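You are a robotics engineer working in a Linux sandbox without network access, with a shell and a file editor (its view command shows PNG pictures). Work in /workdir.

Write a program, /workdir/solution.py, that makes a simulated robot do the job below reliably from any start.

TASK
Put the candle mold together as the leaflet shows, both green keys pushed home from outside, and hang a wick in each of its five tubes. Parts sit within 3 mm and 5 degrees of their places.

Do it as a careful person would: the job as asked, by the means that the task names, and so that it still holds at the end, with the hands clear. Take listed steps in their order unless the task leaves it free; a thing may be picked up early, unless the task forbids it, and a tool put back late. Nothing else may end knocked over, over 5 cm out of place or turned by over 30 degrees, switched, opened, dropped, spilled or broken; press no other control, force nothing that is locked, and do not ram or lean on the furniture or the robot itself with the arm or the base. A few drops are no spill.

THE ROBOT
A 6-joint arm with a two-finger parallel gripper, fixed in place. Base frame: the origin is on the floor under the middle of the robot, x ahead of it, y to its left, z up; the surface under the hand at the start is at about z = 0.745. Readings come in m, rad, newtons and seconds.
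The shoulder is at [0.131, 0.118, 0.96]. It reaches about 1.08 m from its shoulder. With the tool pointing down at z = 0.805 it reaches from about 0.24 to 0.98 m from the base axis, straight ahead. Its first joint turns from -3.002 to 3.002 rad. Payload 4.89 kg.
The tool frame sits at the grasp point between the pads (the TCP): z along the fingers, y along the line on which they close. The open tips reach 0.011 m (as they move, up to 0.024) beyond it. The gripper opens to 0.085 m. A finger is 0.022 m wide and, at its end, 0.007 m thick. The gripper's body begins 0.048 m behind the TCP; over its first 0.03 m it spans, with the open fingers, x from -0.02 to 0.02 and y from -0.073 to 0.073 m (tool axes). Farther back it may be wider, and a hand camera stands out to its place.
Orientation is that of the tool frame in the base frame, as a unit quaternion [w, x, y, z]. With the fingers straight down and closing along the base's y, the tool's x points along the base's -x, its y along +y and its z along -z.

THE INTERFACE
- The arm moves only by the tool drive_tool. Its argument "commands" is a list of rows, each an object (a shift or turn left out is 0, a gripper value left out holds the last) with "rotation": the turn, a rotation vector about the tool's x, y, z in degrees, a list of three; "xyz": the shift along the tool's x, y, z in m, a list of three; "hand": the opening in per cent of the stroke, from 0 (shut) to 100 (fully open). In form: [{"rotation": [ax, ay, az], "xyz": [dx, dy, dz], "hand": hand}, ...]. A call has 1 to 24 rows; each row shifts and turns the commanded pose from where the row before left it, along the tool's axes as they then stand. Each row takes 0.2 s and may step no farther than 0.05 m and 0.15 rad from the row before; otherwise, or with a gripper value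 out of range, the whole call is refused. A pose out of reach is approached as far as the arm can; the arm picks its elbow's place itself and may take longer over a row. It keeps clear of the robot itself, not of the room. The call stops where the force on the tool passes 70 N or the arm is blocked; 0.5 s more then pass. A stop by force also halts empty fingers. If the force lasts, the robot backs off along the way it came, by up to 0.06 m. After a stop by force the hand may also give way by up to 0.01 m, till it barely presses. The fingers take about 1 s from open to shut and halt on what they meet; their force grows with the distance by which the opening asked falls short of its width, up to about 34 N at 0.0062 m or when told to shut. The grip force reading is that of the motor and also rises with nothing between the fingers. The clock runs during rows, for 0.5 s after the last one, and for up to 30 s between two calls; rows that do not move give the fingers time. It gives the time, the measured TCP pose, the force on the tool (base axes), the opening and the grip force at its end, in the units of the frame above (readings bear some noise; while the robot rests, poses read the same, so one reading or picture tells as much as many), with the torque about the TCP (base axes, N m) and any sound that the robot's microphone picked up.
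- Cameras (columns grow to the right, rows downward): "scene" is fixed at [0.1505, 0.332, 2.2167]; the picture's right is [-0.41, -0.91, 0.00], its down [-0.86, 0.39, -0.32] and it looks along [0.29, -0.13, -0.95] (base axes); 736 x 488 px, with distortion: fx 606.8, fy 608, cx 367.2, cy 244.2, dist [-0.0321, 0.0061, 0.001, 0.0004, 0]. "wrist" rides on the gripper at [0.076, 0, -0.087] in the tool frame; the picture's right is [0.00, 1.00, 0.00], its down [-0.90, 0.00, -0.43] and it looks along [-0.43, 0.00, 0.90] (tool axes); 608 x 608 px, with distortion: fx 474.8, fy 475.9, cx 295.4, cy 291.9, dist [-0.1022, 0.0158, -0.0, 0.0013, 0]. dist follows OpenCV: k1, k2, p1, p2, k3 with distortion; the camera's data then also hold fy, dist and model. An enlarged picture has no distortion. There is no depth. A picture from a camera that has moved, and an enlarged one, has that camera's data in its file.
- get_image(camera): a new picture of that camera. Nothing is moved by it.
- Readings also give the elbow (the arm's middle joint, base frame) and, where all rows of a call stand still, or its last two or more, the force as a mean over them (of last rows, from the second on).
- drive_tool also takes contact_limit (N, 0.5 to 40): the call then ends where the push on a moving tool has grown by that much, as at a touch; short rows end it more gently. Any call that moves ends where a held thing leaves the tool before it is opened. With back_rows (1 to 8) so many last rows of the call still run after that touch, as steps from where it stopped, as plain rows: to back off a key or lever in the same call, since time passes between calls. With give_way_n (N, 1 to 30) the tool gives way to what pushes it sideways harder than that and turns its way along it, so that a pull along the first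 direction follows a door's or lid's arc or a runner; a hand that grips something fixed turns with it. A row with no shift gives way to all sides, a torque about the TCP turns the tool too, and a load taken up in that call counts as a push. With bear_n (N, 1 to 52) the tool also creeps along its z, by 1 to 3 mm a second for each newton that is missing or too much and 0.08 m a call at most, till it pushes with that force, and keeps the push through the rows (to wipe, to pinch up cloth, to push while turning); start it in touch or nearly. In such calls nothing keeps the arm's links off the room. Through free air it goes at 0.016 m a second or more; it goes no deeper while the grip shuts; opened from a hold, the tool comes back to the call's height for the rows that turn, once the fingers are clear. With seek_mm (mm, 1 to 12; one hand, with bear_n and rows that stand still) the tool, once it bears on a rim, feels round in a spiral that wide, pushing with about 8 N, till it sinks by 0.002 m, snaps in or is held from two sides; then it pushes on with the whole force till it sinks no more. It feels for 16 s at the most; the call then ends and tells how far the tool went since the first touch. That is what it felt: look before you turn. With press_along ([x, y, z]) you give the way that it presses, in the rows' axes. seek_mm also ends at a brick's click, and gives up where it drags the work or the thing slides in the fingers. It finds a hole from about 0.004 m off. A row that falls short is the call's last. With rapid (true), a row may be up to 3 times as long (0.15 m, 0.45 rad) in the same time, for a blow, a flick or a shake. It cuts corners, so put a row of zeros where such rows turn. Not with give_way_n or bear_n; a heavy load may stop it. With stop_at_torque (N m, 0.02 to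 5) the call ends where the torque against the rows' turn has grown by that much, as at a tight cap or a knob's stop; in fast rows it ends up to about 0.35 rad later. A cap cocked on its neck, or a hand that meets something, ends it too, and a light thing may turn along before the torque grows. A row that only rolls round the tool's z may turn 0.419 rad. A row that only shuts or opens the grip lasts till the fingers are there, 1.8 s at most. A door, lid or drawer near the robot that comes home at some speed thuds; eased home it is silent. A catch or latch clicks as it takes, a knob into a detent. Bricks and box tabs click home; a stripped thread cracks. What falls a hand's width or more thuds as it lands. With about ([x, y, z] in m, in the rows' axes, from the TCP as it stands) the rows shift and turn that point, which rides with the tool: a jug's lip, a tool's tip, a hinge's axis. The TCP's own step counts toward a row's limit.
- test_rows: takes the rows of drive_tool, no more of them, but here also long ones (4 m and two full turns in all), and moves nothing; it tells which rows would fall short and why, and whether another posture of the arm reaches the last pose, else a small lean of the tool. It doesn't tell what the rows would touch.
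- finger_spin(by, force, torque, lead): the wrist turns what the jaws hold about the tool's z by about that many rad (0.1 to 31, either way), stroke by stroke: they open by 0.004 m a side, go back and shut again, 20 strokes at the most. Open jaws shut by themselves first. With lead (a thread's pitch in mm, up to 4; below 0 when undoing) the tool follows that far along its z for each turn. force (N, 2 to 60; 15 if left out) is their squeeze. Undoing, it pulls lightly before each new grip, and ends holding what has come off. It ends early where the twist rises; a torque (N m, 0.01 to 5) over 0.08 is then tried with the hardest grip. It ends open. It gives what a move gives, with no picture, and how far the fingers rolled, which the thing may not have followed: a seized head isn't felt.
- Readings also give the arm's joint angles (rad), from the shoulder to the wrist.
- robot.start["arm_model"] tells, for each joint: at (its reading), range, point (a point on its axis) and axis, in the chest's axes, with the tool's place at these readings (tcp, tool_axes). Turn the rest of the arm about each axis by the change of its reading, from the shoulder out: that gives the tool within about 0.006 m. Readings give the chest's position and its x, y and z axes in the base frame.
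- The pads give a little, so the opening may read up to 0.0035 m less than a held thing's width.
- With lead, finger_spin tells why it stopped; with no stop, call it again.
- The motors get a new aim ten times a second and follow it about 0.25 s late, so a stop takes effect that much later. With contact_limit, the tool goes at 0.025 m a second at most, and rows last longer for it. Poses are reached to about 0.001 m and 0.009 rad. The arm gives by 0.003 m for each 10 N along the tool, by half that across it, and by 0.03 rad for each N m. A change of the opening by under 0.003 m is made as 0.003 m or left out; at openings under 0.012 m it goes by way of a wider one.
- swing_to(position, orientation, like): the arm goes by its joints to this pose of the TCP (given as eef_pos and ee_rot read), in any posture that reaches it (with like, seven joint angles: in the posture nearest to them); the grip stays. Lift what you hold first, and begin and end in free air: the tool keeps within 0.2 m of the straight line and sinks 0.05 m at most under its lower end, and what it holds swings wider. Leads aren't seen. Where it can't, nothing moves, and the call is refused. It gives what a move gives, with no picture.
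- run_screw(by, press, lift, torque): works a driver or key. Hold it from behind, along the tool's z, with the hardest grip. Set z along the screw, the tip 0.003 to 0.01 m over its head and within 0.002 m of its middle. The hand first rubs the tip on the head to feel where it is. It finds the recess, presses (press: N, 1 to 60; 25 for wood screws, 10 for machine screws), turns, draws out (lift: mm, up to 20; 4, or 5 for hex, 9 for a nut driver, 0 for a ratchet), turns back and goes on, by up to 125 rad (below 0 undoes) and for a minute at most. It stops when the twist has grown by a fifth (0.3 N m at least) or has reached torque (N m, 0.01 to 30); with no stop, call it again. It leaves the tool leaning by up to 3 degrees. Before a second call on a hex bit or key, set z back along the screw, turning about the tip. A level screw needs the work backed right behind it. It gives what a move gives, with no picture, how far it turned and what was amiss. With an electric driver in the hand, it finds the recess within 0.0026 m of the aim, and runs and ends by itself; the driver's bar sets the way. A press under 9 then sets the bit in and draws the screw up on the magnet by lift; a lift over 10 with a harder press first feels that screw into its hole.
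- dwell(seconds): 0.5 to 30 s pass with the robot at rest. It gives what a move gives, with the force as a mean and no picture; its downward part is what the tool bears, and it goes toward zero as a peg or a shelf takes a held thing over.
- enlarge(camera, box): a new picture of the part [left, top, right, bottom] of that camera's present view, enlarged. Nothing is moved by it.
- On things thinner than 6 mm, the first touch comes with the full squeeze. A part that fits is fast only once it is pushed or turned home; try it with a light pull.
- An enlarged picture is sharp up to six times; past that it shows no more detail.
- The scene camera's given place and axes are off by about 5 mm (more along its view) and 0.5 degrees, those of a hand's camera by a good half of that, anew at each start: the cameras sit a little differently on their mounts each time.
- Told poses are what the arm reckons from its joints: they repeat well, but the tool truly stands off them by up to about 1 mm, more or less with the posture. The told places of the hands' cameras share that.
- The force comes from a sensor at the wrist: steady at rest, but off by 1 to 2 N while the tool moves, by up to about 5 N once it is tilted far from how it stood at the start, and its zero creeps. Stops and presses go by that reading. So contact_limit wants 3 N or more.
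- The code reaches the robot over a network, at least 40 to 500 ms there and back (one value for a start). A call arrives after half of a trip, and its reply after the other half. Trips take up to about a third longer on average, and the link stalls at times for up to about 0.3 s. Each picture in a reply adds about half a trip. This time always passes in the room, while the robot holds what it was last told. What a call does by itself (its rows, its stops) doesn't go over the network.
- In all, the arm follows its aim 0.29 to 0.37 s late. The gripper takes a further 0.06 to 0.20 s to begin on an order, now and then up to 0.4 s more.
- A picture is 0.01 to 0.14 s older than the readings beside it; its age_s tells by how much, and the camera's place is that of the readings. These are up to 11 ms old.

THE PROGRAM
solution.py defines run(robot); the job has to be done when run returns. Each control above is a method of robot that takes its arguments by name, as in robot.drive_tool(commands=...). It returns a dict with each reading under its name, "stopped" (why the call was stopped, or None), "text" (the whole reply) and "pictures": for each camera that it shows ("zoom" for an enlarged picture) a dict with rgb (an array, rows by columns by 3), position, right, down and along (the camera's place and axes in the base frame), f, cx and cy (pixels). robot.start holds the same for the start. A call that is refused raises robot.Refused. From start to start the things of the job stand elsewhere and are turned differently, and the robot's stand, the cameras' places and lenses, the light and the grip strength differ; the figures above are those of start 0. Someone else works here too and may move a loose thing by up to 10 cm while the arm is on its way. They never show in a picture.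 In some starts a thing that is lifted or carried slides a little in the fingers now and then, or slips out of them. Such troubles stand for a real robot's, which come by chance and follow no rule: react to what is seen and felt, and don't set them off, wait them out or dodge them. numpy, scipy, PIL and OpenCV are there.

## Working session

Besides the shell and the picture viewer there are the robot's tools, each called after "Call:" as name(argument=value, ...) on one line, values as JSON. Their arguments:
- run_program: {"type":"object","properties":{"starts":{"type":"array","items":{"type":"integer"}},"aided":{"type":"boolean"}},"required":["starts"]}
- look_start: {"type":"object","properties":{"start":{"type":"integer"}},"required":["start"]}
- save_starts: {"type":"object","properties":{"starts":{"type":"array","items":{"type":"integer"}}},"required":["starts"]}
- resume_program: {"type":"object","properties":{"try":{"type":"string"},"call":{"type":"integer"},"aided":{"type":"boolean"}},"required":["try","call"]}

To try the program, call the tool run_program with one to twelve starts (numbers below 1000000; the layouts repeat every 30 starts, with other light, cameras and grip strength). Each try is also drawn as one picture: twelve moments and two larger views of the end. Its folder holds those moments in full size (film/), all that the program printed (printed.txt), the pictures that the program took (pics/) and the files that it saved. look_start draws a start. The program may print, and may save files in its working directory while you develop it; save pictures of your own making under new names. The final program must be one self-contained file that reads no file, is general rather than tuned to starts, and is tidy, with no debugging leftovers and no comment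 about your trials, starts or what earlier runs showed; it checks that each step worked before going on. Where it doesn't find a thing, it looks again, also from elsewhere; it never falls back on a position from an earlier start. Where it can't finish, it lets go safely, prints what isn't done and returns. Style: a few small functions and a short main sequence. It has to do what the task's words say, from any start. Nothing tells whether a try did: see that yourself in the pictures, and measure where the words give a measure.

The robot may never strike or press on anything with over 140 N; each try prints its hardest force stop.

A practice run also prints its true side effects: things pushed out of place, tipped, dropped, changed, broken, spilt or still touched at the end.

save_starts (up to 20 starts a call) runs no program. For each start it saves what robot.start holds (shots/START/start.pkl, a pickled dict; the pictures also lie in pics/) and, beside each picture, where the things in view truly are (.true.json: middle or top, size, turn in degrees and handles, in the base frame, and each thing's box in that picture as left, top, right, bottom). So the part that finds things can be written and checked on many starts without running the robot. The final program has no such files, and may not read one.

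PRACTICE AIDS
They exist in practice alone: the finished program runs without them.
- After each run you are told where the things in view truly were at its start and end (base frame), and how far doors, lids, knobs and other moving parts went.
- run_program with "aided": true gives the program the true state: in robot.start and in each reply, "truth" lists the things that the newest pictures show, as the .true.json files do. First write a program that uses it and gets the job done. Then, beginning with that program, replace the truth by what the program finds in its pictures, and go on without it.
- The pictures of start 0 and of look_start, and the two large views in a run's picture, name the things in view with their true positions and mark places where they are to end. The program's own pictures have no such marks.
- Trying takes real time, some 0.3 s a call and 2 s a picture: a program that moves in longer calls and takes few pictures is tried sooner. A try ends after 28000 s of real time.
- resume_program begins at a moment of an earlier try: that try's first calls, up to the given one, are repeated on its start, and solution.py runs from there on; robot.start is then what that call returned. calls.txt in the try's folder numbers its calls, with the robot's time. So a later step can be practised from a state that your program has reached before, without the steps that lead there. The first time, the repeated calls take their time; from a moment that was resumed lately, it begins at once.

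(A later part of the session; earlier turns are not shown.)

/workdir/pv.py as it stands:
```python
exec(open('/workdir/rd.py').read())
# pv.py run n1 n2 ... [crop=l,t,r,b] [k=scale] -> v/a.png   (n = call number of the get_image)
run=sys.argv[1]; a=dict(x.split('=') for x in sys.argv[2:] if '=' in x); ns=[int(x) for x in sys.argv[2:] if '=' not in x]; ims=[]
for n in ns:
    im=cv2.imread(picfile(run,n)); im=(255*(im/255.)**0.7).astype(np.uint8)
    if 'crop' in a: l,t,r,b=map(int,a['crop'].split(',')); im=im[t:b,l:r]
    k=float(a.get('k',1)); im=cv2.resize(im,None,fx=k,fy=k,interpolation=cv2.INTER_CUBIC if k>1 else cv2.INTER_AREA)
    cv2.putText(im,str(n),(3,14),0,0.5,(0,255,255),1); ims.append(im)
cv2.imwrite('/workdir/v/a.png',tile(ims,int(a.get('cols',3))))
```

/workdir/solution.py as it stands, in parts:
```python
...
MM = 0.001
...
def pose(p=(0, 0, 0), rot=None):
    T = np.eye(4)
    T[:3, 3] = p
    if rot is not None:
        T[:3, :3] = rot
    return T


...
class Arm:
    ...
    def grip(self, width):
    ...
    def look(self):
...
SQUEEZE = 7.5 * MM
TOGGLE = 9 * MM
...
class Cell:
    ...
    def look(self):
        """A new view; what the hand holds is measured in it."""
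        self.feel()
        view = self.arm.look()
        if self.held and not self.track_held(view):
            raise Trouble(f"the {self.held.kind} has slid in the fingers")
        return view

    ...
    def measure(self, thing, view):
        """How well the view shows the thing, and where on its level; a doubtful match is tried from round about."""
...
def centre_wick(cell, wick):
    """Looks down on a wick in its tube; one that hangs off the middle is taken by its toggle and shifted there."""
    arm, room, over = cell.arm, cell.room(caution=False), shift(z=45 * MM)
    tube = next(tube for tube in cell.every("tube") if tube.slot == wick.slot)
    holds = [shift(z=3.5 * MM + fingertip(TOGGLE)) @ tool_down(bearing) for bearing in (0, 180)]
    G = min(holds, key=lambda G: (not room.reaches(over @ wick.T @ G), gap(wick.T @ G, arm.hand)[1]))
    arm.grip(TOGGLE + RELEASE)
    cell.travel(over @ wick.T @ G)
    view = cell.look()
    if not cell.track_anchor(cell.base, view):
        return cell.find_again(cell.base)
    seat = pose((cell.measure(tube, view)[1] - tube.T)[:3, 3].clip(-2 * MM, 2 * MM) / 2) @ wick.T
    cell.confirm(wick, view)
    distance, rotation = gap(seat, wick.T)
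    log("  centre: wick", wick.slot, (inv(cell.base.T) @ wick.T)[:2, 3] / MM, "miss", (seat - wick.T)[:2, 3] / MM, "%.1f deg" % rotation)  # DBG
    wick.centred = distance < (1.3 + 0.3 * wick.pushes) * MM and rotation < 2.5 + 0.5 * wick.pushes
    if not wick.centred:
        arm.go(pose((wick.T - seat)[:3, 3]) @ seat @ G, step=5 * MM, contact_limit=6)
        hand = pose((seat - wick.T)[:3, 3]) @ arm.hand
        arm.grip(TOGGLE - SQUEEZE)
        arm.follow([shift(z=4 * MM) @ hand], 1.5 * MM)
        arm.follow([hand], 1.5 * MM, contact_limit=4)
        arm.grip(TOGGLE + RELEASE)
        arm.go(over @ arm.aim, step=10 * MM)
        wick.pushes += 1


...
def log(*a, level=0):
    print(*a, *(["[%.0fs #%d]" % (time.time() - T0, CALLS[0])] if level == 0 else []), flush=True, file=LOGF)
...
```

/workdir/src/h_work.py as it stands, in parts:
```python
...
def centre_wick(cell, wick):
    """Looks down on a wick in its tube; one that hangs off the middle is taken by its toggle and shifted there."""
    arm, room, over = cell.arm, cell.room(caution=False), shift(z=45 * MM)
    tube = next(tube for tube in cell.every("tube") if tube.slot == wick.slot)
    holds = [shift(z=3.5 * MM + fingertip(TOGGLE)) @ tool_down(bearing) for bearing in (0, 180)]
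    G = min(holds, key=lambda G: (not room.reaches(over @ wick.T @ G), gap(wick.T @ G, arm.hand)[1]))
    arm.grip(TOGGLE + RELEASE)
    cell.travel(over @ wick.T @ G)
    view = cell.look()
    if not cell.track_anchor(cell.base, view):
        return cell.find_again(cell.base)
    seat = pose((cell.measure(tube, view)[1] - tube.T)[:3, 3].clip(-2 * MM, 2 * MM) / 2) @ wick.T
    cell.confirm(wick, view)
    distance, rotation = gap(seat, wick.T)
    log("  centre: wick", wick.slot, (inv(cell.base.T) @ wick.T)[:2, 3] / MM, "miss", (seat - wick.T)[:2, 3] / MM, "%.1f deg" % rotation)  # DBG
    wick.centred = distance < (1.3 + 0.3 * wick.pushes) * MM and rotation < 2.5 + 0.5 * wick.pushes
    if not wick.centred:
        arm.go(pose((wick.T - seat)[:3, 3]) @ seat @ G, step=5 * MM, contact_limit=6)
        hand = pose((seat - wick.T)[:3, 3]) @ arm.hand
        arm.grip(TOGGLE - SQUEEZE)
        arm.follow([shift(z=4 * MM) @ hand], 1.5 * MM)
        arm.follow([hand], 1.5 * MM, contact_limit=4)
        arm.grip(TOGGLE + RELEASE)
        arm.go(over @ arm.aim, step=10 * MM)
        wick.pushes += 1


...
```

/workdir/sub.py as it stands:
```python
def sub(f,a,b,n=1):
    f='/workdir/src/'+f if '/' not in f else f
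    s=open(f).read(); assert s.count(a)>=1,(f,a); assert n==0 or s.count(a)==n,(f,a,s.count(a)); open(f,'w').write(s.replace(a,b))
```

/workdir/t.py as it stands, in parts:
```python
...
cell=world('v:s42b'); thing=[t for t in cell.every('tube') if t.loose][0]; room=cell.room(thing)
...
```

Call:
run_program(starts=[90,95,96,97,98,99,100,101,103,104,105,106])

```text
start 90: the program ran to its end; ended at 1331 s after 563 calls; force stops 0; side effects: none; picture: runs/027_start90/film.png
truly, at the start (base frame, m): soapstone mold base middle [0.583, 0.112, 0.754], turned 82.0 degrees; rubber tip cup middle [0.591, 0.442, 0.765], turned -157.0 degrees; tin candle tube middle [0.769, 0.533, 0.765], turned 127.0 degrees; waxed wick middle [0.718, -0.098, 0.82], turned 6.0 degrees; rubber tip cup middle [0.506, 0.476, 0.753], turned -94.0 degrees; tin candle tube middle [0.528, 0.326, 0.81], turned -81.0 degrees; waxed wick middle [0.723, -0.148, 0.82], turned 6.0 degrees; rubber tip cup middle [0.598, 0.371, 0.765], turned 88.0 degrees; tin candle tube middle [0.572, 0.299, 0.81], turned 89.0 degrees; waxed wick middle [0.728, -0.197, 0.82], turned 6.0 degrees; rubber tip cup middle [0.54, 0.394, 0.765], turned -19.0 degrees; tin candle tube middle [0.667, 0.418, 0.81], turned -152.0 degrees; waxed wick middle [0.733, -0.247, 0.82], turned 6.0 degrees; rubber tip cup middle [0.64, 0.32, 0.765], turned -90.0 degrees; tin candle tube middle [0.72, 0.32, 0.814], turned -90.0 degrees; waxed wick middle [0.737, -0.297, 0.82], turned 6.0 degrees
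truly, at the end (base frame, m): soapstone mold base middle [0.583, 0.112, 0.754], turned 82.0 degrees; tin candle tube middle [0.593, 0.183, 0.812], turned -120.0 degrees; waxed wick middle [0.588, 0.147, 0.83], turned -8.0 degrees; tin candle tube middle [0.584, 0.112, 0.812], turned -61.0 degrees; waxed wick middle [0.574, 0.041, 0.83], turned -8.0 degrees; tin candle tube middle [0.574, 0.041, 0.812], turned 137.0 degrees; waxed wick middle [0.593, 0.184, 0.83], turned -8.0 degrees; tin candle tube middle [0.58, 0.076, 0.812], turned -131.0 degrees; waxed wick middle [0.583, 0.111, 0.83], turned -8.0 degrees; tin candle tube middle [0.589, 0.148, 0.812], turned -60.0 degrees; waxed wick middle [0.579, 0.076, 0.83], turned -8.0 degrees; walnut post middle [0.568, 0.005, 0.814], turned 82.0 degrees; green wooden key middle [0.569, 0.004, 0.863], turned -98.0 degrees; walnut post middle [0.598, 0.219, 0.814], turned 82.0 degrees; green wooden key middle [0.598, 0.221, 0.863], turned 82.0 degrees; oak top plank middle [0.583, 0.112, 0.848], turned 82.0 degrees
Setback: a key is not where it was.
The mold is together and all five wicks hang in it.

start 95: the program ran to its end; ended at 1372 s after 564 calls; force stops 0; side effects: none; picture: runs/027_start95/film.png
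truly, at the start (base frame, m): soapstone mold base middle [0.448, 0.589, 0.754], turned 53.0 degrees; rubber tip cup middle [0.078, 0.722, 0.753], turned -34.0 degrees; tin candle tube middle [0.154, 0.908, 0.81], turned -94.0 degrees; waxed wick middle [0.678, 0.521, 0.82], turned 40.0 degrees; rubber tip cup middle [0.13, 0.776, 0.765], turned 146.0 degrees; tin candle tube middle [0.215, 0.867, 0.81], turned -105.0 degrees; waxed wick middle [0.71, 0.483, 0.82], turned 40.0 degrees; rubber tip cup middle [0.138, 0.715, 0.753], turned -141.0 degrees; tin candle tube middle [0.227, 0.691, 0.81], turned 12.0 degrees; waxed wick middle [0.743, 0.445, 0.82], turned 40.0 degrees; rubber tip cup middle [0.229, 0.776, 0.765], turned -5.0 degrees; tin candle tube middle [0.262, 0.839, 0.81], turned -133.0 degrees; waxed wick middle [0.775, 0.407, 0.82], turned 40.0 degrees; rubber tip cup middle [0.297, 0.779, 0.765], turned 134.0 degrees; tin candle tube middle [0.354, 0.806, 0.814], turned -45.0 degrees; waxed wick middle [0.807, 0.368, 0.82], turned 40.0 degrees
truly, at the end (base frame, m): soapstone mold base middle [0.448, 0.589, 0.754], turned 53.0 degrees; tin candle tube middle [0.427, 0.561, 0.812], turned -128.0 degrees; waxed wick middle [0.491, 0.646, 0.83], turned -37.0 degrees; tin candle tube middle [0.47, 0.619, 0.812], turned -60.0 degrees; waxed wick middle [0.427, 0.561, 0.83], turned -37.0 degrees; tin candle tube middle [0.492, 0.648, 0.812], turned -6.0 degrees; waxed wick middle [0.404, 0.531, 0.83], turned -37.0 degrees; tin candle tube middle [0.449, 0.59, 0.812], turned -124.0 degrees; waxed wick middle [0.47, 0.619, 0.83], turned -37.0 degrees; tin candle tube middle [0.405, 0.532, 0.812], turned -59.0 degrees; waxed wick middle [0.449, 0.591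, 0.83], turned -37.0 degrees; walnut post middle [0.513, 0.675, 0.814], turned -127.0 degrees; green wooden key middle [0.514, 0.676, 0.863], turned 53.0 degrees; walnut post middle [0.383, 0.503, 0.814], turned 53.0 degrees; green wooden key middle [0.382, 0.501, 0.863], turned -127.0 degrees; oak top plank middle [0.448, 0.59, 0.848], turned 53.0 degrees
Setback: the key cannot be set down as it sits in the fingers.
The mold is together and all five wicks hang in it.

start 96: the program ran to its end; ended at 1193 s after 506 calls; force stops 0; side effects: none; picture: runs/027_start96/film.png
truly, at the start (base frame, m): soapstone mold base middle [0.645, 0.082, 0.754], turned 157.0 degrees; rubber tip cup middle [0.627, 0.476, 0.765], turned -85.0 degrees; tin candle tube middle [0.675, 0.502, 0.81], turned 95.0 degrees; waxed wick middle [0.709, -0.093, 0.82], turned 6.0 degrees; rubber tip cup middle [0.529, 0.448, 0.765], turned 166.0 degrees; tin candle tube middle [0.722, 0.461, 0.814], turned -94.0 degrees; waxed wick middle [0.714, -0.143, 0.82], turned 6.0 degrees; rubber tip cup middle [0.464, 0.384, 0.753], turned -36.0 degrees; tin candle tube middle [0.675, 0.408, 0.81], turned -136.0 degrees; waxed wick middle [0.719, -0.192, 0.82], turned 6.0 degrees; rubber tip cup middle [0.583, 0.453, 0.765], turned 5.0 degrees; tin candle tube middle [0.55, 0.322, 0.81], turned -115.0 degrees; waxed wick middle [0.724, -0.242, 0.82], turned 6.0 degrees; rubber tip cup middle [0.661, 0.288, 0.765], turned -112.0 degrees; tin candle tube middle [0.711, 0.311, 0.814], turned -94.0 degrees; waxed wick middle [0.729, -0.292, 0.82], turned 6.0 degrees
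truly, at the end (base frame, m): soapstone mold base middle [0.645, 0.082, 0.754], turned 157.0 degrees; tin candle tube middle [0.612, 0.096, 0.812], turned 75.0 degrees; waxed wick middle [0.645, 0.083, 0.83], turned 67.0 degrees; rubber tip cup middle [0.711, 0.054, 0.763], turned 158.0 degrees; tin candle tube middle [0.679, 0.068, 0.812], turned -105.0 degrees; waxed wick middle [0.711, 0.055, 0.83], turned 67.0 degrees; tin candle tube middle [0.645, 0.082, 0.812], turned -122.0 degrees; waxed wick middle [0.579, 0.111, 0.83], turned 67.0 degrees; tin candle tube middle [0.712, 0.055, 0.812], turned -138.0 degrees; waxed wick middle [0.611, 0.097, 0.83], turned 67.0 degrees; tin candle tube middle [0.579, 0.11, 0.812], turned -105.0 degrees; waxed wick middle [0.678, 0.069, 0.83], turned 67.0 degrees; walnut post middle [0.546, 0.125, 0.814], turned -23.0 degrees; green wooden key middle [0.544, 0.125, 0.863], turned 157.0 degrees; walnut post middle [0.744, 0.04, 0.814], turned -23.0 degrees; green wooden key middle [0.746, 0.039, 0.863], turned -23.0 degrees
The mold is together and all five wicks hang in it.

start 97: the program ran to its end; ended at 1053 s after 494 calls; force stops 0; side effects: none; picture: runs/027_start97/film.png
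truly, at the start (base frame, m): soapstone mold base middle [0.647, 0.075, 0.754], turned -24.0 degrees; rubber tip cup middle [0.64, 0.52, 0.765], turned -90.0 degrees; tin candle tube middle [0.536, 0.324, 0.81], turned -22.0 degrees; waxed wick middle [0.721, -0.113, 0.82], turned -2.0 degrees; rubber tip cup middle [0.579, 0.465, 0.765], turned 10.0 degrees; tin candle tube middle [0.596, 0.521, 0.81], turned 58.0 degrees; waxed wick middle [0.719, -0.163, 0.82], turned -2.0 degrees; rubber tip cup middle [0.523, 0.416, 0.765], turned 85.0 degrees; tin candle tube middle [0.684, 0.418, 0.81], turned -150.0 degrees; waxed wick middle [0.717, -0.213, 0.82], turned -2.0 degrees; rubber tip cup middle [0.602, 0.369, 0.765], turned -67.0 degrees; tin candle tube middle [0.72, 0.37, 0.814], turned -90.0 degrees; waxed wick middle [0.715, -0.263, 0.82], turned -2.0 degrees; rubber tip cup middle [0.606, 0.326, 0.765], turned -176.0 degrees; tin candle tube middle [0.72, 0.32, 0.814], turned -90.0 degrees; waxed wick middle [0.713, -0.313, 0.82], turned -2.0 degrees
truly, at the end (base frame, m): soapstone mold base middle [0.647, 0.075, 0.754], turned -24.0 degrees; tin candle tube middle [0.582, 0.104, 0.812], turned -43.0 degrees; waxed wick middle [0.582, 0.104, 0.83], turned 66.0 degrees; tin candle tube middle [0.615, 0.09, 0.812], turned 30.0 degrees; waxed wick middle [0.648, 0.075, 0.83], turned 66.0 degrees; tin candle tube middle [0.648, 0.074, 0.812], turned 41.0 degrees; waxed wick middle [0.714, 0.046, 0.83], turned 67.0 degrees; tin candle tube middle [0.682, 0.061, 0.812], turned -139.0 degrees; waxed wick middle [0.615, 0.09, 0.83], turned 66.0 degrees; tin candle tube middle [0.714, 0.046, 0.812], turned -106.0 degrees; waxed wick middle [0.682, 0.061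, 0.83], turned 66.0 degrees; walnut post middle [0.549, 0.119, 0.814], turned 156.0 degrees; green wooden key middle [0.748, 0.032, 0.863], turned -24.0 degrees; walnut post middle [0.746, 0.033, 0.814], turned -24.0 degrees; green wooden key middle [0.547, 0.119, 0.863], turned 156.0 degrees; oak top plank middle [0.648, 0.076, 0.848], turned -24.0 degrees
The mold is together and all five wicks hang in it.

start 98: the program ran to its end; ended at 1094 s after 536 calls; force stops 0; side effects: none; picture: runs/027_start98/film.png
truly, at the start (base frame, m): soapstone mold base middle [0.488, 0.49, 0.754], turned 85.0 degrees; rubber tip cup middle [0.167, 0.686, 0.757], turned 130.0 degrees; tin candle tube middle [0.195, 0.809, 0.81], turned 27.0 degrees; waxed wick middle [0.717, 0.446, 0.82], turned 46.0 degrees; rubber tip cup middle [0.233, 0.756, 0.765], turned 113.0 degrees; tin candle tube middle [0.31, 0.764, 0.81], turned 47.0 degrees; waxed wick middle [0.753, 0.411, 0.82], turned 46.0 degrees; rubber tip cup middle [0.256, 0.803, 0.765], turned -148.0 degrees; tin candle tube middle [0.354, 0.806, 0.814], turned -45.0 degrees; waxed wick middle [0.789, 0.377, 0.82], turned 46.0 degrees; rubber tip cup middle [0.211, 0.587, 0.753], turned -147.0 degrees; tin candle tube middle [0.368, 0.689, 0.81], turned -100.0 degrees; waxed wick middle [0.825, 0.342, 0.82], turned 46.0 degrees; rubber tip cup middle [0.346, 0.641, 0.765], turned 82.0 degrees; tin candle tube middle [0.424, 0.735, 0.814], turned -45.0 degrees; waxed wick middle [0.861, 0.307, 0.82], turned 46.0 degrees
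truly, at the end (base frame, m): soapstone mold base middle [0.488, 0.49, 0.754], turned 84.0 degrees; rubber tip cup middle [0.495, 0.563, 0.763], turned 172.0 degrees; tin candle tube middle [0.485, 0.454, 0.812], turned 11.0 degrees; waxed wick middle [0.494, 0.562, 0.83], turned -5.0 degrees; rubber tip cup middle [0.485, 0.455, 0.763], turned 176.0 degrees; tin candle tube middle [0.489, 0.491, 0.812], turned 32.0 degrees; waxed wick middle [0.485, 0.454, 0.83], turned -5.0 degrees; rubber tip cup middle [0.492, 0.527, 0.763], turned -110.0 degrees; tin candle tube middle [0.492, 0.527, 0.812], turned -43.0 degrees; waxed wick middle [0.491, 0.527, 0.83], turned -5.0 degrees; rubber tip cup middle [0.489, 0.49, 0.763], turned 116.0 degrees; tin candle tube middle [0.482, 0.42, 0.812], turned -102.0 degrees; waxed wick middle [0.489, 0.491, 0.83], turned -5.0 degrees; rubber tip cup middle [0.481, 0.42, 0.763], turned -147.0 degrees; tin candle tube middle [0.496, 0.562, 0.812], turned -58.0 degrees; waxed wick middle [0.482, 0.419, 0.83], turned -5.0 degrees
The mold is together and all five wicks hang in it.

start 99: the program ran to its end; ended at 1410 s after 539 calls; force stops 0; side effects: none; picture: runs/027_start99/film.png
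truly, at the start (base frame, m): soapstone mold base middle [0.535, 0.518, 0.754], turned 57.0 degrees; rubber tip cup middle [0.153, 0.704, 0.753], turned -171.0 degrees; tin candle tube middle [0.414, 0.694, 0.81], turned -17.0 degrees; waxed wick middle [0.679, 0.46, 0.82], turned 51.0 degrees; rubber tip cup middle [0.303, 0.772, 0.765], turned 160.0 degrees; tin candle tube middle [0.346, 0.735, 0.81], turned 55.0 degrees; waxed wick middle [0.718, 0.429, 0.82], turned 51.0 degrees; rubber tip cup middle [0.216, 0.687, 0.765], turned -135.0 degrees; tin candle tube middle [0.353, 0.806, 0.814], turned -45.0 degrees; waxed wick middle [0.757, 0.398, 0.82], turned 51.0 degrees; rubber tip cup middle [0.213, 0.775, 0.765], turned 105.0 degrees; tin candle tube middle [0.389, 0.771, 0.814], turned -45.0 degrees; waxed wick middle [0.796, 0.367, 0.82], turned 51.0 degrees; rubber tip cup middle [0.324, 0.614, 0.765], turned -17.0 degrees; tin candle tube middle [0.365, 0.658, 0.81], turned 134.0 degrees; waxed wick middle [0.835, 0.335, 0.82], turned 51.0 degrees
truly, at the end (base frame, m): soapstone mold base middle [0.535, 0.518, 0.754], turned 57.0 degrees; tin candle tube middle [0.575, 0.579, 0.812], turned -26.0 degrees; waxed wick middle [0.537, 0.518, 0.83], turned -33.0 degrees; tin candle tube middle [0.517, 0.489, 0.812], turned 34.0 degrees; waxed wick middle [0.496, 0.458, 0.83], turned -33.0 degrees; tin candle tube middle [0.536, 0.519, 0.812], turned -71.0 degrees; waxed wick middle [0.555, 0.549, 0.83], turned -33.0 degrees; tin candle tube middle [0.496, 0.458, 0.812], turned -130.0 degrees; waxed wick middle [0.516, 0.489, 0.83], turned -33.0 degrees; tin candle tube middle [0.555, 0.549, 0.812], turned 109.0 degrees; waxed wick middle [0.575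, 0.579, 0.83], turned -33.0 degrees; walnut post middle [0.594, 0.609, 0.814], turned 57.0 degrees; green wooden key middle [0.595, 0.61, 0.863], turned 57.0 degrees; walnut post middle [0.477, 0.428, 0.814], turned 57.0 degrees; green wooden key middle [0.476, 0.427, 0.863], turned -123.0 degrees; oak top plank middle [0.536, 0.519, 0.848], turned 57.0 degrees
Setback: the hand was stopped: stopped in row 11: the held thing left the tool; the commanded pose is now the measured one.
The mold is together and all five wicks hang in it.

start 100: the program ran to its end; ended at 1165 s after 510 calls; force stops 0; side effects: none; picture: runs/027_start100/film.png
truly, at the start (base frame, m): soapstone mold base middle [0.684, 0.137, 0.754], turned 138.0 degrees; rubber tip cup middle [0.656, 0.543, 0.765], turned -18.0 degrees; tin candle tube middle [0.77, 0.42, 0.814], turned -96.0 degrees; waxed wick middle [0.769, -0.055, 0.82], turned 5.0 degrees; rubber tip cup middle [0.583, 0.472, 0.765], turned 87.0 degrees; tin candle tube middle [0.704, 0.368, 0.81], turned 123.0 degrees; waxed wick middle [0.773, -0.105, 0.82], turned 5.0 degrees; rubber tip cup middle [0.512, 0.541, 0.753], turned 27.0 degrees; tin candle tube middle [0.72, 0.549, 0.81], turned -75.0 degrees; waxed wick middle [0.778, -0.155, 0.82], turned 5.0 degrees; rubber tip cup middle [0.627, 0.46, 0.765], turned -62.0 degrees; tin candle tube middle [0.625, 0.372, 0.81], turned -149.0 degrees; waxed wick middle [0.782, -0.205, 0.82], turned 5.0 degrees; rubber tip cup middle [0.719, 0.427, 0.765], turned 146.0 degrees; tin candle tube middle [0.77, 0.37, 0.814], turned -90.0 degrees; waxed wick middle [0.786, -0.254, 0.82], turned 5.0 degrees
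truly, at the end (base frame, m): soapstone mold base middle [0.684, 0.137, 0.754], turned 138.0 degrees; tin candle tube middle [0.657, 0.16, 0.812], turned -170.0 degrees; waxed wick middle [0.657, 0.161, 0.83], turned 48.0 degrees; tin candle tube middle [0.684, 0.136, 0.812], turned 91.0 degrees; waxed wick middle [0.685, 0.137, 0.83], turned 48.0 degrees; tin candle tube middle [0.711, 0.113, 0.812], turned -110.0 degrees; waxed wick middle [0.63, 0.185, 0.83], turned 48.0 degrees; tin candle tube middle [0.736, 0.088, 0.812], turned 163.0 degrees; waxed wick middle [0.737, 0.087, 0.83], turned 48.0 degrees; tin candle tube middle [0.63, 0.185, 0.812], turned -125.0 degrees; waxed wick middle [0.711, 0.112, 0.83], turned 48.0 degrees; walnut post middle [0.604, 0.209, 0.814], turned 138.0 degrees; green wooden key middle [0.603, 0.21, 0.863], turned 138.0 degrees; walnut post middle [0.764, 0.064, 0.814], turned 138.0 degrees; green wooden key middle [0.765, 0.063, 0.863], turned -42.0 degrees; oak top plank middle [0.684, 0.137, 0.848], turned -42.0 degrees
Setback: a post has moved.
The mold is together and all five wicks hang in it.

start 101: the program ran to its end; ended at 1400 s after 622 calls; force stops 0; side effects: none; picture: runs/027_start101/film.png
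truly, at the start (base frame, m): soapstone mold base middle [0.579, -0.169, 0.754], turned 169.0 degrees; rubber tip cup middle [0.579, 0.106, 0.765], turned 46.0 degrees; tin candle tube middle [0.722, 0.219, 0.814], turned -92.0 degrees; waxed wick middle [0.689, -0.368, 0.82], turned 13.0 degrees; rubber tip cup middle [0.627, 0.065, 0.765], turned 93.0 degrees; tin candle tube middle [0.655, 0.004, 0.81], turned 117.0 degrees; waxed wick middle [0.7, -0.417, 0.82], turned 13.0 degrees; rubber tip cup middle [0.505, 0.103, 0.757], turned -91.0 degrees; tin candle tube middle [0.676, 0.168, 0.81], turned 168.0 degrees; waxed wick middle [0.712, -0.465, 0.82], turned 13.0 degrees; rubber tip cup middle [0.507, 0.16, 0.753], turned -5.0 degrees; tin candle tube middle [0.72, 0.07, 0.814], turned -90.0 degrees; waxed wick middle [0.723, -0.514, 0.82], turned 13.0 degrees; rubber tip cup middle [0.569, -0.006, 0.765], turned -46.0 degrees; tin candle tube middle [0.72, 0.02, 0.814], turned -90.0 degrees; waxed wick middle [0.735, -0.562, 0.82], turned 13.0 degrees
truly, at the end (base frame, m): soapstone mold base middle [0.579, -0.169, 0.754], turned 169.0 degrees; tin candle tube middle [0.614, -0.177, 0.812], turned -122.0 degrees; waxed wick middle [0.615, -0.176, 0.83], turned -101.0 degrees; tin candle tube middle [0.581, -0.169, 0.812], turned 102.0 degrees; waxed wick middle [0.581, -0.168, 0.83], turned -101.0 degrees; tin candle tube middle [0.509, -0.156, 0.812], turned 147.0 degrees; waxed wick middle [0.544, -0.163, 0.83], turned -101.0 degrees; tin candle tube middle [0.65, -0.183, 0.812], turned -169.0 degrees; waxed wick middle [0.651, -0.183, 0.83], turned -101.0 degrees; tin candle tube middle [0.544, -0.161, 0.812], turned -111.0 degrees; waxed wick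 middle [0.509, -0.155, 0.83], turned -101.0 degrees; walnut post middle [0.473, -0.148, 0.814], turned -11.0 degrees; green wooden key middle [0.471, -0.148, 0.863], turned 169.0 degrees; walnut post middle [0.685, -0.189, 0.814], turned -11.0 degrees; green wooden key middle [0.687, -0.19, 0.863], turned -11.0 degrees; oak top plank middle [0.58, -0.169, 0.848], turned 169.0 degrees
Setback: the hand was stopped: stopped in row 7: the held thing left the tool; the commanded pose is now the measured one.
Setback: a key is not where it was.
Setback: the hand was stopped: stopped in row 8: the held thing left the tool; the commanded pose is now the measured one.
Setback: a wick is not where it was.
The mold is together and all five wicks hang in it.

start 103: the program ran to its end; ended at 1260 s after 547 calls; force stops 0; side effects: none; picture: runs/027_start103/film.png
truly, at the start (base frame, m): soapstone mold base middle [0.65, -0.184, 0.754], turned -4.0 degrees; rubber tip cup middle [0.498, 0.284, 0.753], turned -135.0 degrees; tin candle tube middle [0.696, 0.295, 0.769], turned 89.0 degrees; waxed wick middle [0.729, -0.32, 0.82], turned -2.0 degrees; rubber tip cup middle [0.611, 0.205, 0.765], turned -53.0 degrees; tin candle tube middle [0.67, 0.214, 0.81], turned 11.0 degrees; waxed wick middle [0.726, -0.37, 0.82], turned -2.0 degrees; rubber tip cup middle [0.506, 0.226, 0.753], turned -94.0 degrees; tin candle tube middle [0.72, 0.22, 0.814], turned -90.0 degrees; waxed wick middle [0.724, -0.42, 0.82], turned -2.0 degrees; rubber tip cup middle [0.463, 0.226, 0.753], turned -122.0 degrees; tin candle tube middle [0.545, 0.126, 0.81], turned 84.0 degrees; waxed wick middle [0.722, -0.47, 0.82], turned -2.0 degrees; rubber tip cup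 middle [0.647, 0.105, 0.765], turned 20.0 degrees; tin candle tube middle [0.601, 0.156, 0.81], turned 34.0 degrees; waxed wick middle [0.72, -0.52, 0.82], turned -2.0 degrees
truly, at the end (base frame, m): soapstone mold base middle [0.65, -0.184, 0.754], turned -4.0 degrees; tin candle tube middle [0.579, -0.179, 0.812], turned 49.0 degrees; waxed wick middle [0.651, -0.185, 0.83], turned -94.0 degrees; tin candle tube middle [0.651, -0.184, 0.812], turned -20.0 degrees; waxed wick middle [0.687, -0.187, 0.83], turned -94.0 degrees; tin candle tube middle [0.687, -0.186, 0.812], turned -120.0 degrees; waxed wick middle [0.579, -0.179, 0.83], turned -94.0 degrees; tin candle tube middle [0.723, -0.19, 0.812], turned 48.0 degrees; waxed wick middle [0.723, -0.189, 0.83], turned -94.0 degrees; tin candle tube middle [0.615, -0.182, 0.812], turned 3.0 degrees; waxed wick middle [0.614, -0.181, 0.83], turned -94.0 degrees; walnut post middle [0.758, -0.191, 0.814], turned -4.0 degrees; green wooden key middle [0.76, -0.191, 0.863], turned -4.0 degrees; walnut post middle [0.543, -0.176, 0.814], turned 176.0 degrees; green wooden key middle [0.542, -0.176, 0.863], turned 176.0 degrees; oak top plank middle [0.65, -0.184, 0.848], turned -4.0 degrees
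The mold is together and all five wicks hang in it.

start 104: the program ran to its end; ended at 1113 s after 545 calls; force stops 0; side effects: none; picture: runs/027_start104/film.png
truly, at the start (base frame, m): soapstone mold base middle [0.699, 0.139, 0.754], turned 30.0 degrees; rubber tip cup middle [0.649, 0.41, 0.765], turned -171.0 degrees; tin candle tube middle [0.733, 0.525, 0.81], turned -74.0 degrees; waxed wick middle [0.776, -0.113, 0.82], turned -4.0 degrees; rubber tip cup middle [0.702, 0.45, 0.765], turned 158.0 degrees; tin candle tube middle [0.626, 0.33, 0.81], turned 25.0 degrees; waxed wick middle [0.773, -0.163, 0.82], turned -4.0 degrees; rubber tip cup middle [0.573, 0.395, 0.765], turned 17.0 degrees; tin candle tube middle [0.573, 0.345, 0.81], turned 95.0 degrees; waxed wick middle [0.769, -0.213, 0.82], turned -4.0 degrees; rubber tip cup middle [0.69, 0.399, 0.765], turned -179.0 degrees; tin candle tube middle [0.77, 0.37, 0.814], turned -90.0 degrees; waxed wick middle [0.765, -0.262, 0.82], turned -4.0 degrees; rubber tip cup middle [0.676, 0.346, 0.765], turned -170.0 degrees; tin candle tube middle [0.77, 0.32, 0.814], turned -90.0 degrees; waxed wick middle [0.762, -0.312, 0.82], turned -4.0 degrees
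truly, at the end (base frame, m): soapstone mold base middle [0.699, 0.139, 0.754], turned 30.0 degrees; tin candle tube middle [0.731, 0.158, 0.812], turned -55.0 degrees; waxed wick middle [0.667, 0.122, 0.83], turned -60.0 degrees; tin candle tube middle [0.636, 0.104, 0.812], turned 8.0 degrees; waxed wick middle [0.73, 0.158, 0.83], turned -60.0 degrees; tin candle tube middle [0.668, 0.122, 0.812], turned 83.0 degrees; waxed wick middle [0.635, 0.105, 0.83], turned -60.0 degrees; tin candle tube middle [0.699, 0.139, 0.812], turned -142.0 degrees; waxed wick middle [0.698, 0.14, 0.83], turned -60.0 degrees; tin candle tube middle [0.762, 0.175, 0.812], turned -97.0 degrees; waxed wick middle [0.762, 0.175, 0.83], turned -60.0 degrees; walnut post middle [0.793, 0.193, 0.814], turned 30.0 degrees; green wooden key middle [0.604, 0.085, 0.863], turned -150.0 degrees; walnut post middle [0.605, 0.085, 0.814], turned 30.0 degrees; green wooden key middle [0.794, 0.194, 0.863], turned 30.0 degrees; oak top plank middle [0.7, 0.139, 0.848], turned 30.0 degrees
Setback: the cup is no longer in the fingers.
The mold is together and all five wicks hang in it.

start 105: the program ran to its end; ended at 1151 s after 544 calls; force stops 0; side effects: none; picture: runs/027_start105/film.png
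truly, at the start (base frame, m): soapstone mold base middle [0.627, 0.069, 0.754], turned 150.0 degrees; rubber tip cup middle [0.478, 0.405, 0.753], turned -3.0 degrees; tin candle tube middle [0.72, 0.47, 0.814], turned -90.0 degrees; waxed wick middle [0.741, -0.175, 0.82], turned -10.0 degrees; rubber tip cup middle [0.498, 0.318, 0.753], turned -10.0 degrees; tin candle tube middle [0.72, 0.42, 0.814], turned -90.0 degrees; waxed wick middle [0.733, -0.224, 0.82], turned -10.0 degrees; rubber tip cup middle [0.551, 0.314, 0.765], turned 156.0 degrees; tin candle tube middle [0.72, 0.37, 0.814], turned -90.0 degrees; waxed wick middle [0.725, -0.273, 0.82], turned -10.0 degrees; rubber tip cup middle [0.501, 0.466, 0.753], turned 98.0 degrees; tin candle tube middle [0.633, 0.275, 0.81], turned 106.0 degrees; waxed wick middle [0.716, -0.323, 0.82], turned -10.0 degrees; rubber tip cup middle [0.674, 0.482, 0.765], turned -57.0 degrees; tin candle tube middle [0.532, 0.266, 0.81], turned 43.0 degrees; waxed wick middle [0.708, -0.372, 0.82], turned -10.0 degrees
truly, at the end (base frame, m): soapstone mold base middle [0.627, 0.069, 0.754], turned 150.0 degrees; rubber tip cup middle [0.565, 0.104, 0.763], turned -33.0 degrees; tin candle tube middle [0.628, 0.069, 0.812], turned -127.0 degrees; waxed wick middle [0.566, 0.106, 0.83], turned 60.0 degrees; rubber tip cup middle [0.658, 0.05, 0.763], turned -180.0 degrees; tin candle tube middle [0.597, 0.087, 0.812], turned -147.0 degrees; waxed wick middle [0.596, 0.087, 0.83], turned 60.0 degrees; rubber tip cup middle [0.689, 0.033, 0.763], turned 144.0 degrees; tin candle tube middle [0.565, 0.105, 0.812], turned -158.0 degrees; waxed wick middle [0.628, 0.07, 0.83], turned 61.0 degrees; rubber tip cup middle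 [0.596, 0.087, 0.763], turned 92.0 degrees; tin candle tube middle [0.658, 0.05, 0.812], turned 48.0 degrees; waxed wick middle [0.658, 0.051, 0.83], turned 60.0 degrees; rubber tip cup middle [0.627, 0.069, 0.763], turned 136.0 degrees; tin candle tube middle [0.69, 0.033, 0.812], turned 22.0 degrees; waxed wick middle [0.689, 0.034, 0.83], turned 60.0 degrees
Setback: a tube has moved.
The mold is together and all five wicks hang in it.

start 106: the program ran to its end; ended at 1227 s after 509 calls; force stops 0; side effects: none; picture: runs/027_start106/film.png
truly, at the start (base frame, m): soapstone mold base middle [0.602, 0.095, 0.754], turned -25.0 degrees; rubber tip cup middle [0.622, 0.518, 0.765], turned 98.0 degrees; tin candle tube middle [0.684, 0.423, 0.81], turned 58.0 degrees; waxed wick middle [0.723, -0.118, 0.82], turned 2.0 degrees; rubber tip cup middle [0.522, 0.378, 0.765], turned -175.0 degrees; tin candle tube middle [0.597, 0.299, 0.81], turned -35.0 degrees; waxed wick middle [0.725, -0.168, 0.82], turned 2.0 degrees; rubber tip cup middle [0.605, 0.419, 0.765], turned -44.0 degrees; tin candle tube middle [0.67, 0.476, 0.81], turned 132.0 degrees; waxed wick middle [0.726, -0.218, 0.82], turned 2.0 degrees; rubber tip cup middle [0.552, 0.455, 0.765], turned 64.0 degrees; tin candle tube middle [0.72, 0.37, 0.814], turned -90.0 degrees; waxed wick middle [0.727, -0.268, 0.82], turned 2.0 degrees; rubber tip cup middle [0.653, 0.348, 0.765], turned -163.0 degrees; tin candle tube middle [0.542, 0.332, 0.81], turned 46.0 degrees; walnut post middle [0.463, 0.433, 0.808], turned -41.0 degrees
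truly, at the end (base frame, m): soapstone mold base middle [0.602, 0.095, 0.754], turned -25.0 degrees; tin candle tube middle [0.602, 0.096, 0.812], turned 53.0 degrees; waxed wick middle [0.538, 0.127, 0.83], turned 65.0 degrees; tin candle tube middle [0.635, 0.08, 0.812], turned -63.0 degrees; waxed wick middle [0.602, 0.097, 0.83], turned 65.0 degrees; tin candle tube middle [0.57, 0.111, 0.812], turned 118.0 degrees; waxed wick middle [0.667, 0.065, 0.83], turned 65.0 degrees; tin candle tube middle [0.538, 0.126, 0.812], turned -116.0 degrees; waxed wick middle [0.634, 0.081, 0.83], turned 65.0 degrees; tin candle tube middle [0.668, 0.065, 0.812], turned 15.0 degrees; waxed wick middle [0.569, 0.112, 0.83], turned 65.0 degrees; walnut post middle [0.7, 0.05, 0.814], turned -25.0 degrees; green wooden key middle [0.503, 0.141, 0.863], turned 155.0 degrees; walnut post middle [0.505, 0.141, 0.814], turned 155.0 degrees; green wooden key middle [0.702, 0.05, 0.863], turned -25.0 degrees; oak top plank middle [0.603, 0.095, 0.848], turned -25.0 degrees
The mold is together and all five wicks hang in it.
```

```bash
cd /workdir; cp -r src v/src_027; ls runs/027_start106 | grep -v "^s[0-9]"; ls runs/027_start106/film; grep -h "centre:" runs/027_*/log.txt | wc -l; for s in 95 99 101 106; do grep "centre:" runs/027_start$s/log.txt | cut -c1-70; done
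```

```text
calls.txt
end.pkl
film
film.png
log.txt
pics
printed.txt
solution.py
00_0s.png
01_43s.png
02_78s.png
03_145s.png
04_207s.png
05_291s.png
06_368s.png
07_517s.png
08_725s.png
09_945s.png
10_1053s.png
11_1227s.png
68
  centre: wick 4 [72.2  0.2] miss [0.4 0.6] 0.5 deg [2103s #512]
  centre: wick 3 [36.4  1.5] miss [-0.2  1.5] 0.4 deg [2107s #515]
  centre: wick 3 [34.8  0. ] miss [-0.2 -0.6] 0.3 deg [2140s #524]
  centre: wick 2 [1.  0.5] miss [0.8 1.7] 0.2 deg [2145s #527]
  centre: wick 2 [-2.6  0.1] miss [-1.  -1.4] 0.2 deg [2175s #536]
  centre: wick 2 [-2.2 -0.1] miss [-0.7 -1.2] 0.2 deg [2206s #545]
  centre: wick 1 [-35.2   0.2] miss [0.6 1.2] 0.0 deg [2210s #548]
  centre: wick 1 [-37.3   0.5] miss [-0.9 -0.3] 0.0 deg [2235s #557]
  centre: wick 0 [-71.6   0.4] miss [0.2 0.9] 0.5 deg [2239s #560]
  centre: wick 4 [71.9  0.7] miss [ 0.1 -0. ] 0.2 deg [2263s #523]
  centre: wick 3 [35.8  0.2] miss [-0.1  0.1] 0.0 deg [2267s #526]
  centre: wick 2 [-0.2 -0.9] miss [-0.8  0.8] 0.1 deg [2272s #529]
  centre: wick 1 [-36.1   1.2] miss [ 1.1 -0.3] 0.1 deg [2276s #532]
  centre: wick 0 [-71.6   0.6] miss [-0.  -0.3] 0.2 deg [2280s #535]
  centre: wick 3 [35.5  0.4] miss [-0.4  0.8] 0.2 deg [2108s #567]
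  centre: wick 4 [72.  -0.7] miss [-0.  -1.1] 0.2 deg [2287s #600]
  centre: wick 2 [-0.2  0.1] miss [-0. -0.] 0.2 deg [2291s #603]
  centre: wick 1 [-36.3   2.3] miss [-0.1  1.9] 0.1 deg [2294s #606]
  centre: wick 1 [-36.1   0.2] miss [-0.3 -0.2] 0.2 deg [2315s #615]
  centre: wick 0 [-72.6   0. ] miss [-0.7  0. ] 0.1 deg [2319s #618]
  centre: wick 4 [71.8 -1.3] miss [-0.6 -1.1] 0.0 deg [1990s #493]
  centre: wick 3 [36.6 -0.4] miss [ 0.4 -0.7] 0.2 deg [1994s #496]
  centre: wick 2 [ 0.3 -0.8] miss [ 0. -1.] 0.1 deg [1999s #499]
  centre: wick 1 [-35.5   0.1] miss [ 0.4 -0.4] 0.1 deg [2003s #502]
  centre: wick 0 [-71.8   0.8] miss [0.5 0.2] 0.1 deg [2007s #505]
```

```bash
cd /workdir; awk '/centre: wick 3/{p=1} p' runs/027_start95/log.txt | cut -c1-120 | head -75
```

```text
  centre: wick 3 [36.4  1.5] miss [-0.2  1.5] 0.4 deg [2107s #515]
    drive 11 {'contact_limit': 6} off [-0.1  0.7  0.4] 0.35 F [-0.2 -0.3  0.8] 
    grip 1.5 -> 8.8 F [-0.4 -0.4  0.9] 
    drive 5  off [-0.4  0.7  0.4] 0.11 F [-0.3 -0.4  0.1] 
    drive 4 {'contact_limit': 4} off [0.1 0.3 0.2] 0.00 F [-0.1 -0.2  0.5] 
    grip 17.0 -> 16.8 F [-0.2 -0.2  0.5] 
    drive 8  off [-0.5  0.3 -0.1] 0.00 F [-0.1 -0.1 -0.3] 
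    grip 17.0 -> 16.8 F [-0.2 -0.1 -0.5] 
    drive 5  off [0.2 0.1 0.4] 0.33 F [-0.6 -0.1 -0.2] 
    look #524
  anchor base [ 0.2 -0.1  0. ] 0.00 deg 125 0.93
  track wick [0.7 0.9 0. ] 0.3 deg, score 1.30
  centre: wick 3 [34.8  0. ] miss [-0.2 -0.6] 0.3 deg [2140s #524]
    grip 17.0 -> 16.8 F [-0.4 -0.1 -0.1] 
    drive 6  off [-0.4 -0.5  0.1] 0.21 F [-0.5 -0.4  0.3] 
    look #527
  anchor base [0.  0.5 0. ] 0.00 deg 125 0.94
  track wick [-0.2 -1.1  0. ] 0.2 deg, score 1.30
  centre: wick 2 [1.  0.5] miss [0.8 1.7] 0.2 deg [2145s #527]
    drive 11 {'contact_limit': 6} off [0.5 0.7 0.1] 0.21 F [-0.2 -0.2  0.6] 
    grip 1.5 -> 8.8 F [-0.4  0.   0.7] 
    drive 5  off [ 0.2  0.3 -0.5] 0.00 F [-0.5 -0.2  0.5] 
    drive 4 {'contact_limit': 4} off [0.1 0.6 0. ] 0.00 F [-0.2 -0.3  1.3] 
    grip 17.0 -> 16.8 F [-0.4 -0.2  1. ] 
    drive 8  off [-0.1  0.2  0.4] 0.00 F [ 0.  -0.1 -0.1] 
    grip 17.0 -> 16.8 F [-0.3 -0.1  0.1] 
    drive 5  off [ 0.1 -0.2  0.4] 0.15 F [-0.5  0.   0.3] 
    look #536
  anchor base [0. 0. 0.] 0.00 deg 125 0.94
  track wick [1.6 2.  0. ] 0.2 deg, score 1.30
  centre: wick 2 [-2.6  0.1] miss [-1.  -1.4] 0.2 deg [2175s #536]
    drive 11 {'contact_limit': 6} off [0.9 0.9 0.3] 0.23 F [-0.3 -0.1  0.9] 
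    grip 1.5 -> 8.8 F [-0.6  0.2  0.9] 
    drive 4  off [-0.3 -0.4 -0.1] 0.11 F [-0.4  0.4 -0.4] 
    drive 4 {'contact_limit': 4} off [-0.3 -0.1  0.2] 0.00 F [-0.6  0.2  0.2] 
    grip 17.0 -> 16.8 F [-0.6  0.3  0.1] 
    drive 8  off [-0.5 -0.2  0.3] 0.00 F [-0.3 -0.2 -0.2] 
    grip 17.0 -> 16.8 F [-0.5  0.  -0.3] 
    drive 5  off [-0.  -0.2 -0.3] 0.17 F [-0.5  0.   0.3] 
    look #545
  anchor base [-0.1 -0.3  0. ] 0.00 deg 125 0.94
  track wick [1.3 1.8 0. ] 0.2 deg, score 1.30
  centre: wick 2 [-2.2 -0.1] miss [-0.7 -1.2] 0.2 deg [2206s #545]
    grip 17.0 -> 16.8 F [-0.4  0.   0.3] 
    drive 6  off [-0.2 -0.8  0.1] 0.22 F [-0.8 -0.1  0. ] 
    look #548
  anchor base [-0.1  0.2  0. ] 0.00 deg 121 0.91
  track wick [-0.3 -0.8  0. ] 0.0 deg, score 1.29
  centre: wick 1 [-35.2   0.2] miss [0.6 1.2] 0.0 deg [2210s #548]
    drive 11 {'contact_limit': 6} off [ 0.8 -0.  -0.4] 0.33 F [-0.2 -0.1  1. ] 
    grip 1.5 -> 8.8 F [0.  0.2 0.9] 
    drive 4  off [ 0.7  0.2 -0.5] 0.00 F [-0.7 -0.2  0. ] 
    drive 4 {'contact_limit': 4} off [0.5 0.1 0.2] 0.00 F [-0.6  0.3  1.4] 
    grip 17.0 -> 16.8 F [-0.3  0.   0.3] 
    drive 8  off [0.2 0.4 0. ] 0.00 F [-0.3  0.1  0. ] 
    grip 17.0 -> 16.8 F [-0.4  0.1  0.1] 
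    drive 5  off [-0.  -0.2 -0.4] 0.36 F [-0.5  0.3 -0.1] 
    look #557
  anchor base [-0.   0.1  0. ] 0.00 deg 121 0.94
  track wick [1.2 0.7 0. ] 0.0 deg, score 1.29
  centre: wick 1 [-37.3   0.5] miss [-0.9 -0.3] 0.0 deg [2235s #557]
    grip 17.0 -> 16.8 F [-0.4  0.2  0. ] 
    drive 6  off [ 0.1 -0.1  0.1] 0.33 F [-0.6  0.   0.2] 
    look #560
  anchor base [0.3 0.2 0. ] 0.00 deg 99 0.92
  track wick [ 0.1 -0.5  0. ] 0.5 deg, score 1.29
  centre: wick 0 [-71.6   0.4] miss [0.2 0.9] 0.5 deg [2239s #560]
    drive 7  off [0.1 0.7 0.1] 0.16 F [-0.1  0.  -0.3] 
    look #562
    drive 15  off [-0.6 -0.3 -0.1] 0.23 F [-0.8  0.2 -0.1] 
    look #564
  anchor base [-0.1 -1.   0. ] 0.00 deg 133 0.94
  anchor base [-0.2  0.4  0. ] 0.00 deg 101 0.90
  inspect plate 0 1.41 [-0.6  0. ]
  inspect key 0 1.33 [-0.5  0.6]
```

```bash
cd /workdir; python3 - <<'E'
from sub import sub
sub('h_work.py','''        hand = pose((seat - wick.T)[:3, 3]) @ arm.hand
        arm.grip(TOGGLE - SQUEEZE)
''','''        arm.grip(TOGGLE - SQUEEZE)
        score, gripped = cell.measure(wick, cell.look())
        log("  gripped wick", (gripped - wick.T)[:2, 3] / MM, "score %.2f" % score)  # DBG
        hand = pose((seat - (gripped if score > 0.7 else wick.T))[:3, 3].clip(-5 * MM, 5 * MM)) @ arm.hand
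''')
E
ls runs/027_start95 | grep "^s5"; cat mkres.py; python3 mkres.py 027_start95 s524; tail -c 300 solution.py
```

```text
s509.pkl
s512.pkl
s521.pkl
s524.pkl
s533.pkl
s542.pkl
s545.pkl
s554.pkl
s557.pkl
s560.pkl
s564.pkl
# mkres.py RUN DUMP [script.py]: builds solution.py so that it goes on from that dump
import sys,glob,pickle,zlib,base64,subprocess,numpy as np
exec(open('/workdir/rd.py').read())
d=rundir(sys.argv[1]); D=load(f'{d}/{sys.argv[2]}.pkl')
if 'joints' not in D:
    st=load('shots/%s/start.pkl'%d.split('start')[-1]); D.update(joints=vars(Kinematics(st)),parked=[False]*len(D['things']),offsets=[np.zeros(6)],aim=None,grip=D['width'],way_back=[],clues=[],call=0)
text=base64.b64encode(zlib.compress(pickle.dumps(D))).decode()
body=open(sys.argv[3]).read() if len(sys.argv)>3 else 'run0 = run\ndef go(cell):\n    global Cell\n    Cell.survey = lambda self: None\n    Cell = lambda robot: cell\n    run0(cell.arm.robot)\n'
open('v/resume.py','w').write('\n'+body+f'\ndef run(robot):\n    go(restore(robot, "{text}"))\n')
subprocess.run(['./build.sh','v/resume.py']); print(d.split('/')[-1],'call',D['call'])
027_start95 call 524
99od+6zLrqgvU7Hs6gQLRCIJxqOjuuFsloAlwbYqfDGG9+U0ivx0hyXjVngqWcKh0J5kMDVknIlbZDtMSBr9UzOrEdz4Yd2f/uwgaOc0ZdNun2qQ72fp0oTruzJfD/aKbAcn35zFlK33BgVupZ+dr64HVXl69RVdbED/zKip/pQ9HLs+NQnPNDTWWb+dS3vBEdeJ4nOkPMwFbLaid7ihE1H6JxK+GAsJ0kKQEC7+4zTKtnZ5xg5hvDKuUVGsmDVBLPyZKQCTf3uM4MpXIpSO50qAeRhoR8z5H3BWrus="))
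```

```bash
cd /workdir; sed -i 's/distance < (1.3 + 0.3 \* wick.pushes) \* MM/distance < (0.4 + 0.6 * wick.pushes) * MM/' solution.py; grep -n "wick.centred = " solution.py
```

```text
1951:    wick.centred = distance < (0.4 + 0.6 * wick.pushes) * MM and rotation < 2.5 + 0.5 * wick.pushes
```

Call:
resume_program(try="027_start95", call=524)

```text
start 95: the program ran to its end; ended at 1418 s after 69 calls; force stops 0; side effects: none; picture: runs/028_start95/film.png
truly, at the start (base frame, m): soapstone mold base middle [0.448, 0.589, 0.754], turned 53.0 degrees; rubber tip cup middle [0.078, 0.722, 0.753], turned -34.0 degrees; tin candle tube middle [0.154, 0.908, 0.81], turned -94.0 degrees; waxed wick middle [0.678, 0.521, 0.82], turned 40.0 degrees; rubber tip cup middle [0.13, 0.776, 0.765], turned 146.0 degrees; tin candle tube middle [0.215, 0.867, 0.81], turned -105.0 degrees; waxed wick middle [0.71, 0.483, 0.82], turned 40.0 degrees; rubber tip cup middle [0.138, 0.715, 0.753], turned -141.0 degrees; tin candle tube middle [0.227, 0.691, 0.81], turned 12.0 degrees; waxed wick middle [0.743, 0.445, 0.82], turned 40.0 degrees; rubber tip cup middle [0.229, 0.776, 0.765], turned -5.0 degrees; tin candle tube middle [0.262, 0.839, 0.81], turned -133.0 degrees; waxed wick middle [0.775, 0.407, 0.82], turned 40.0 degrees; rubber tip cup middle [0.297, 0.779, 0.765], turned 134.0 degrees; tin candle tube middle [0.354, 0.806, 0.814], turned -45.0 degrees; waxed wick middle [0.807, 0.368, 0.82], turned 40.0 degrees
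truly, at the end (base frame, m): soapstone mold base middle [0.448, 0.589, 0.754], turned 53.0 degrees; tin candle tube middle [0.427, 0.561, 0.812], turned -128.0 degrees; waxed wick middle [0.491, 0.647, 0.83], turned -37.0 degrees; tin candle tube middle [0.47, 0.619, 0.812], turned -60.0 degrees; waxed wick middle [0.426, 0.56, 0.83], turned -37.0 degrees; tin candle tube middle [0.492, 0.648, 0.812], turned -6.0 degrees; waxed wick middle [0.404, 0.532, 0.83], turned -37.0 degrees; tin candle tube middle [0.449, 0.59, 0.812], turned -124.0 degrees; waxed wick middle [0.469, 0.619, 0.83], turned -37.0 degrees; tin candle tube middle [0.405, 0.532, 0.812], turned -59.0 degrees; waxed wick middle [0.448, 0.59, 0.83], turned -37.0 degrees; walnut post middle [0.513, 0.675, 0.814], turned -127.0 degrees; green wooden key middle [0.514, 0.676, 0.863], turned 53.0 degrees; walnut post middle [0.383, 0.503, 0.814], turned 53.0 degrees; green wooden key middle [0.382, 0.501, 0.863], turned -127.0 degrees; oak top plank middle [0.448, 0.59, 0.848], turned 53.0 degrees
The mold is together and all five wicks hang in it.
```

```bash
cd /workdir; grep -E "centre:|gripped|TROUBLE" runs/028_start95/log.txt | cut -c1-100; python3 pv.py 028_start95 $(grep -B1 "gripped wick" runs/028_start95/log.txt | grep -o "#[0-9]*" | tr -d '#' | head -2 | awk '{print $1-524}') cols=2 k=0.8 2>&1 | tail -1; head -5 runs/028_start95/calls.txt | cut -c1-100; ls runs/028_start95/pics | head -30 | tr '\n' ' '
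```

```text
  centre: wick 3 [34.8  0. ] miss [-0.1 -0.6] 0.2 deg [1325s #527]
  gripped wick [-0.1  0.3] score 1.12 [1338s #530]
  centre: wick 3 [35.8  0.1] miss [0.3 0.3] 0.3 deg [1360s #537]
  centre: wick 2 [0.9 0.5] miss [0.7 1.6] 0.2 deg [1366s #540]
  gripped wick [0.5 0.3] score 1.06 [1379s #543]
  centre: wick 2 [-0.8 -0.3] miss [ 0.3 -0.2] 0.1 deg [1403s #550]
  centre: wick 1 [-35.2   0.4] miss [0.5 1.3] 0.0 deg [1407s #553]
  gripped wick [-0.2 -0.1] score 1.14 [1417s #556]
  centre: wick 1 [-36.6  -0.1] miss [-0.  -0.1] 0.3 deg [1436s #563]
  centre: wick 0 [-71.7   0.1] miss [0.2 0.8] 0.4 deg [1441s #566]
  gripped wick [0.5 0.6] score 1.11 [1448s #569]
  centre: wick 0 [-72.4   0.2] miss [-0.2  0.2] 0.3 deg [1461s #576]
  centre: wick 4 [72.2 -0.1] miss [0.5 0.6] 0.4 deg [1466s #579]
  gripped wick [0.  0.2] score 1.15 [1472s #582]
  centre: wick 4 [71.7  0.1] miss [0.2 0.2] 0.3 deg [1484s #589]
KeyError: 5
1 3.8 s drive_tool
2 4.2 s get_image
3 7.1 s drive_tool
4 7.5 s get_image
5 11.6 s drive_tool
579_wrist.json 579_wrist.png 582_wrist.json 582_wrist.png 586_wrist.json 586_wrist.png 593_wrist.json 593_wrist.png 596_wrist.json 596_wrist.png 599_wrist.json 599_wrist.png 606_wrist.json 606_wrist.png 609_wrist.json 609_wrist.png 612_wrist.json 612_wrist.png 619_wrist.json 619_wrist.png 622_wrist.json 622_wrist.png 625_wrist.json 625_wrist.png 633_wrist.json 633_wrist.png 636_wrist.json 636_wrist.png 639_wrist.json 639_wrist.png 
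```

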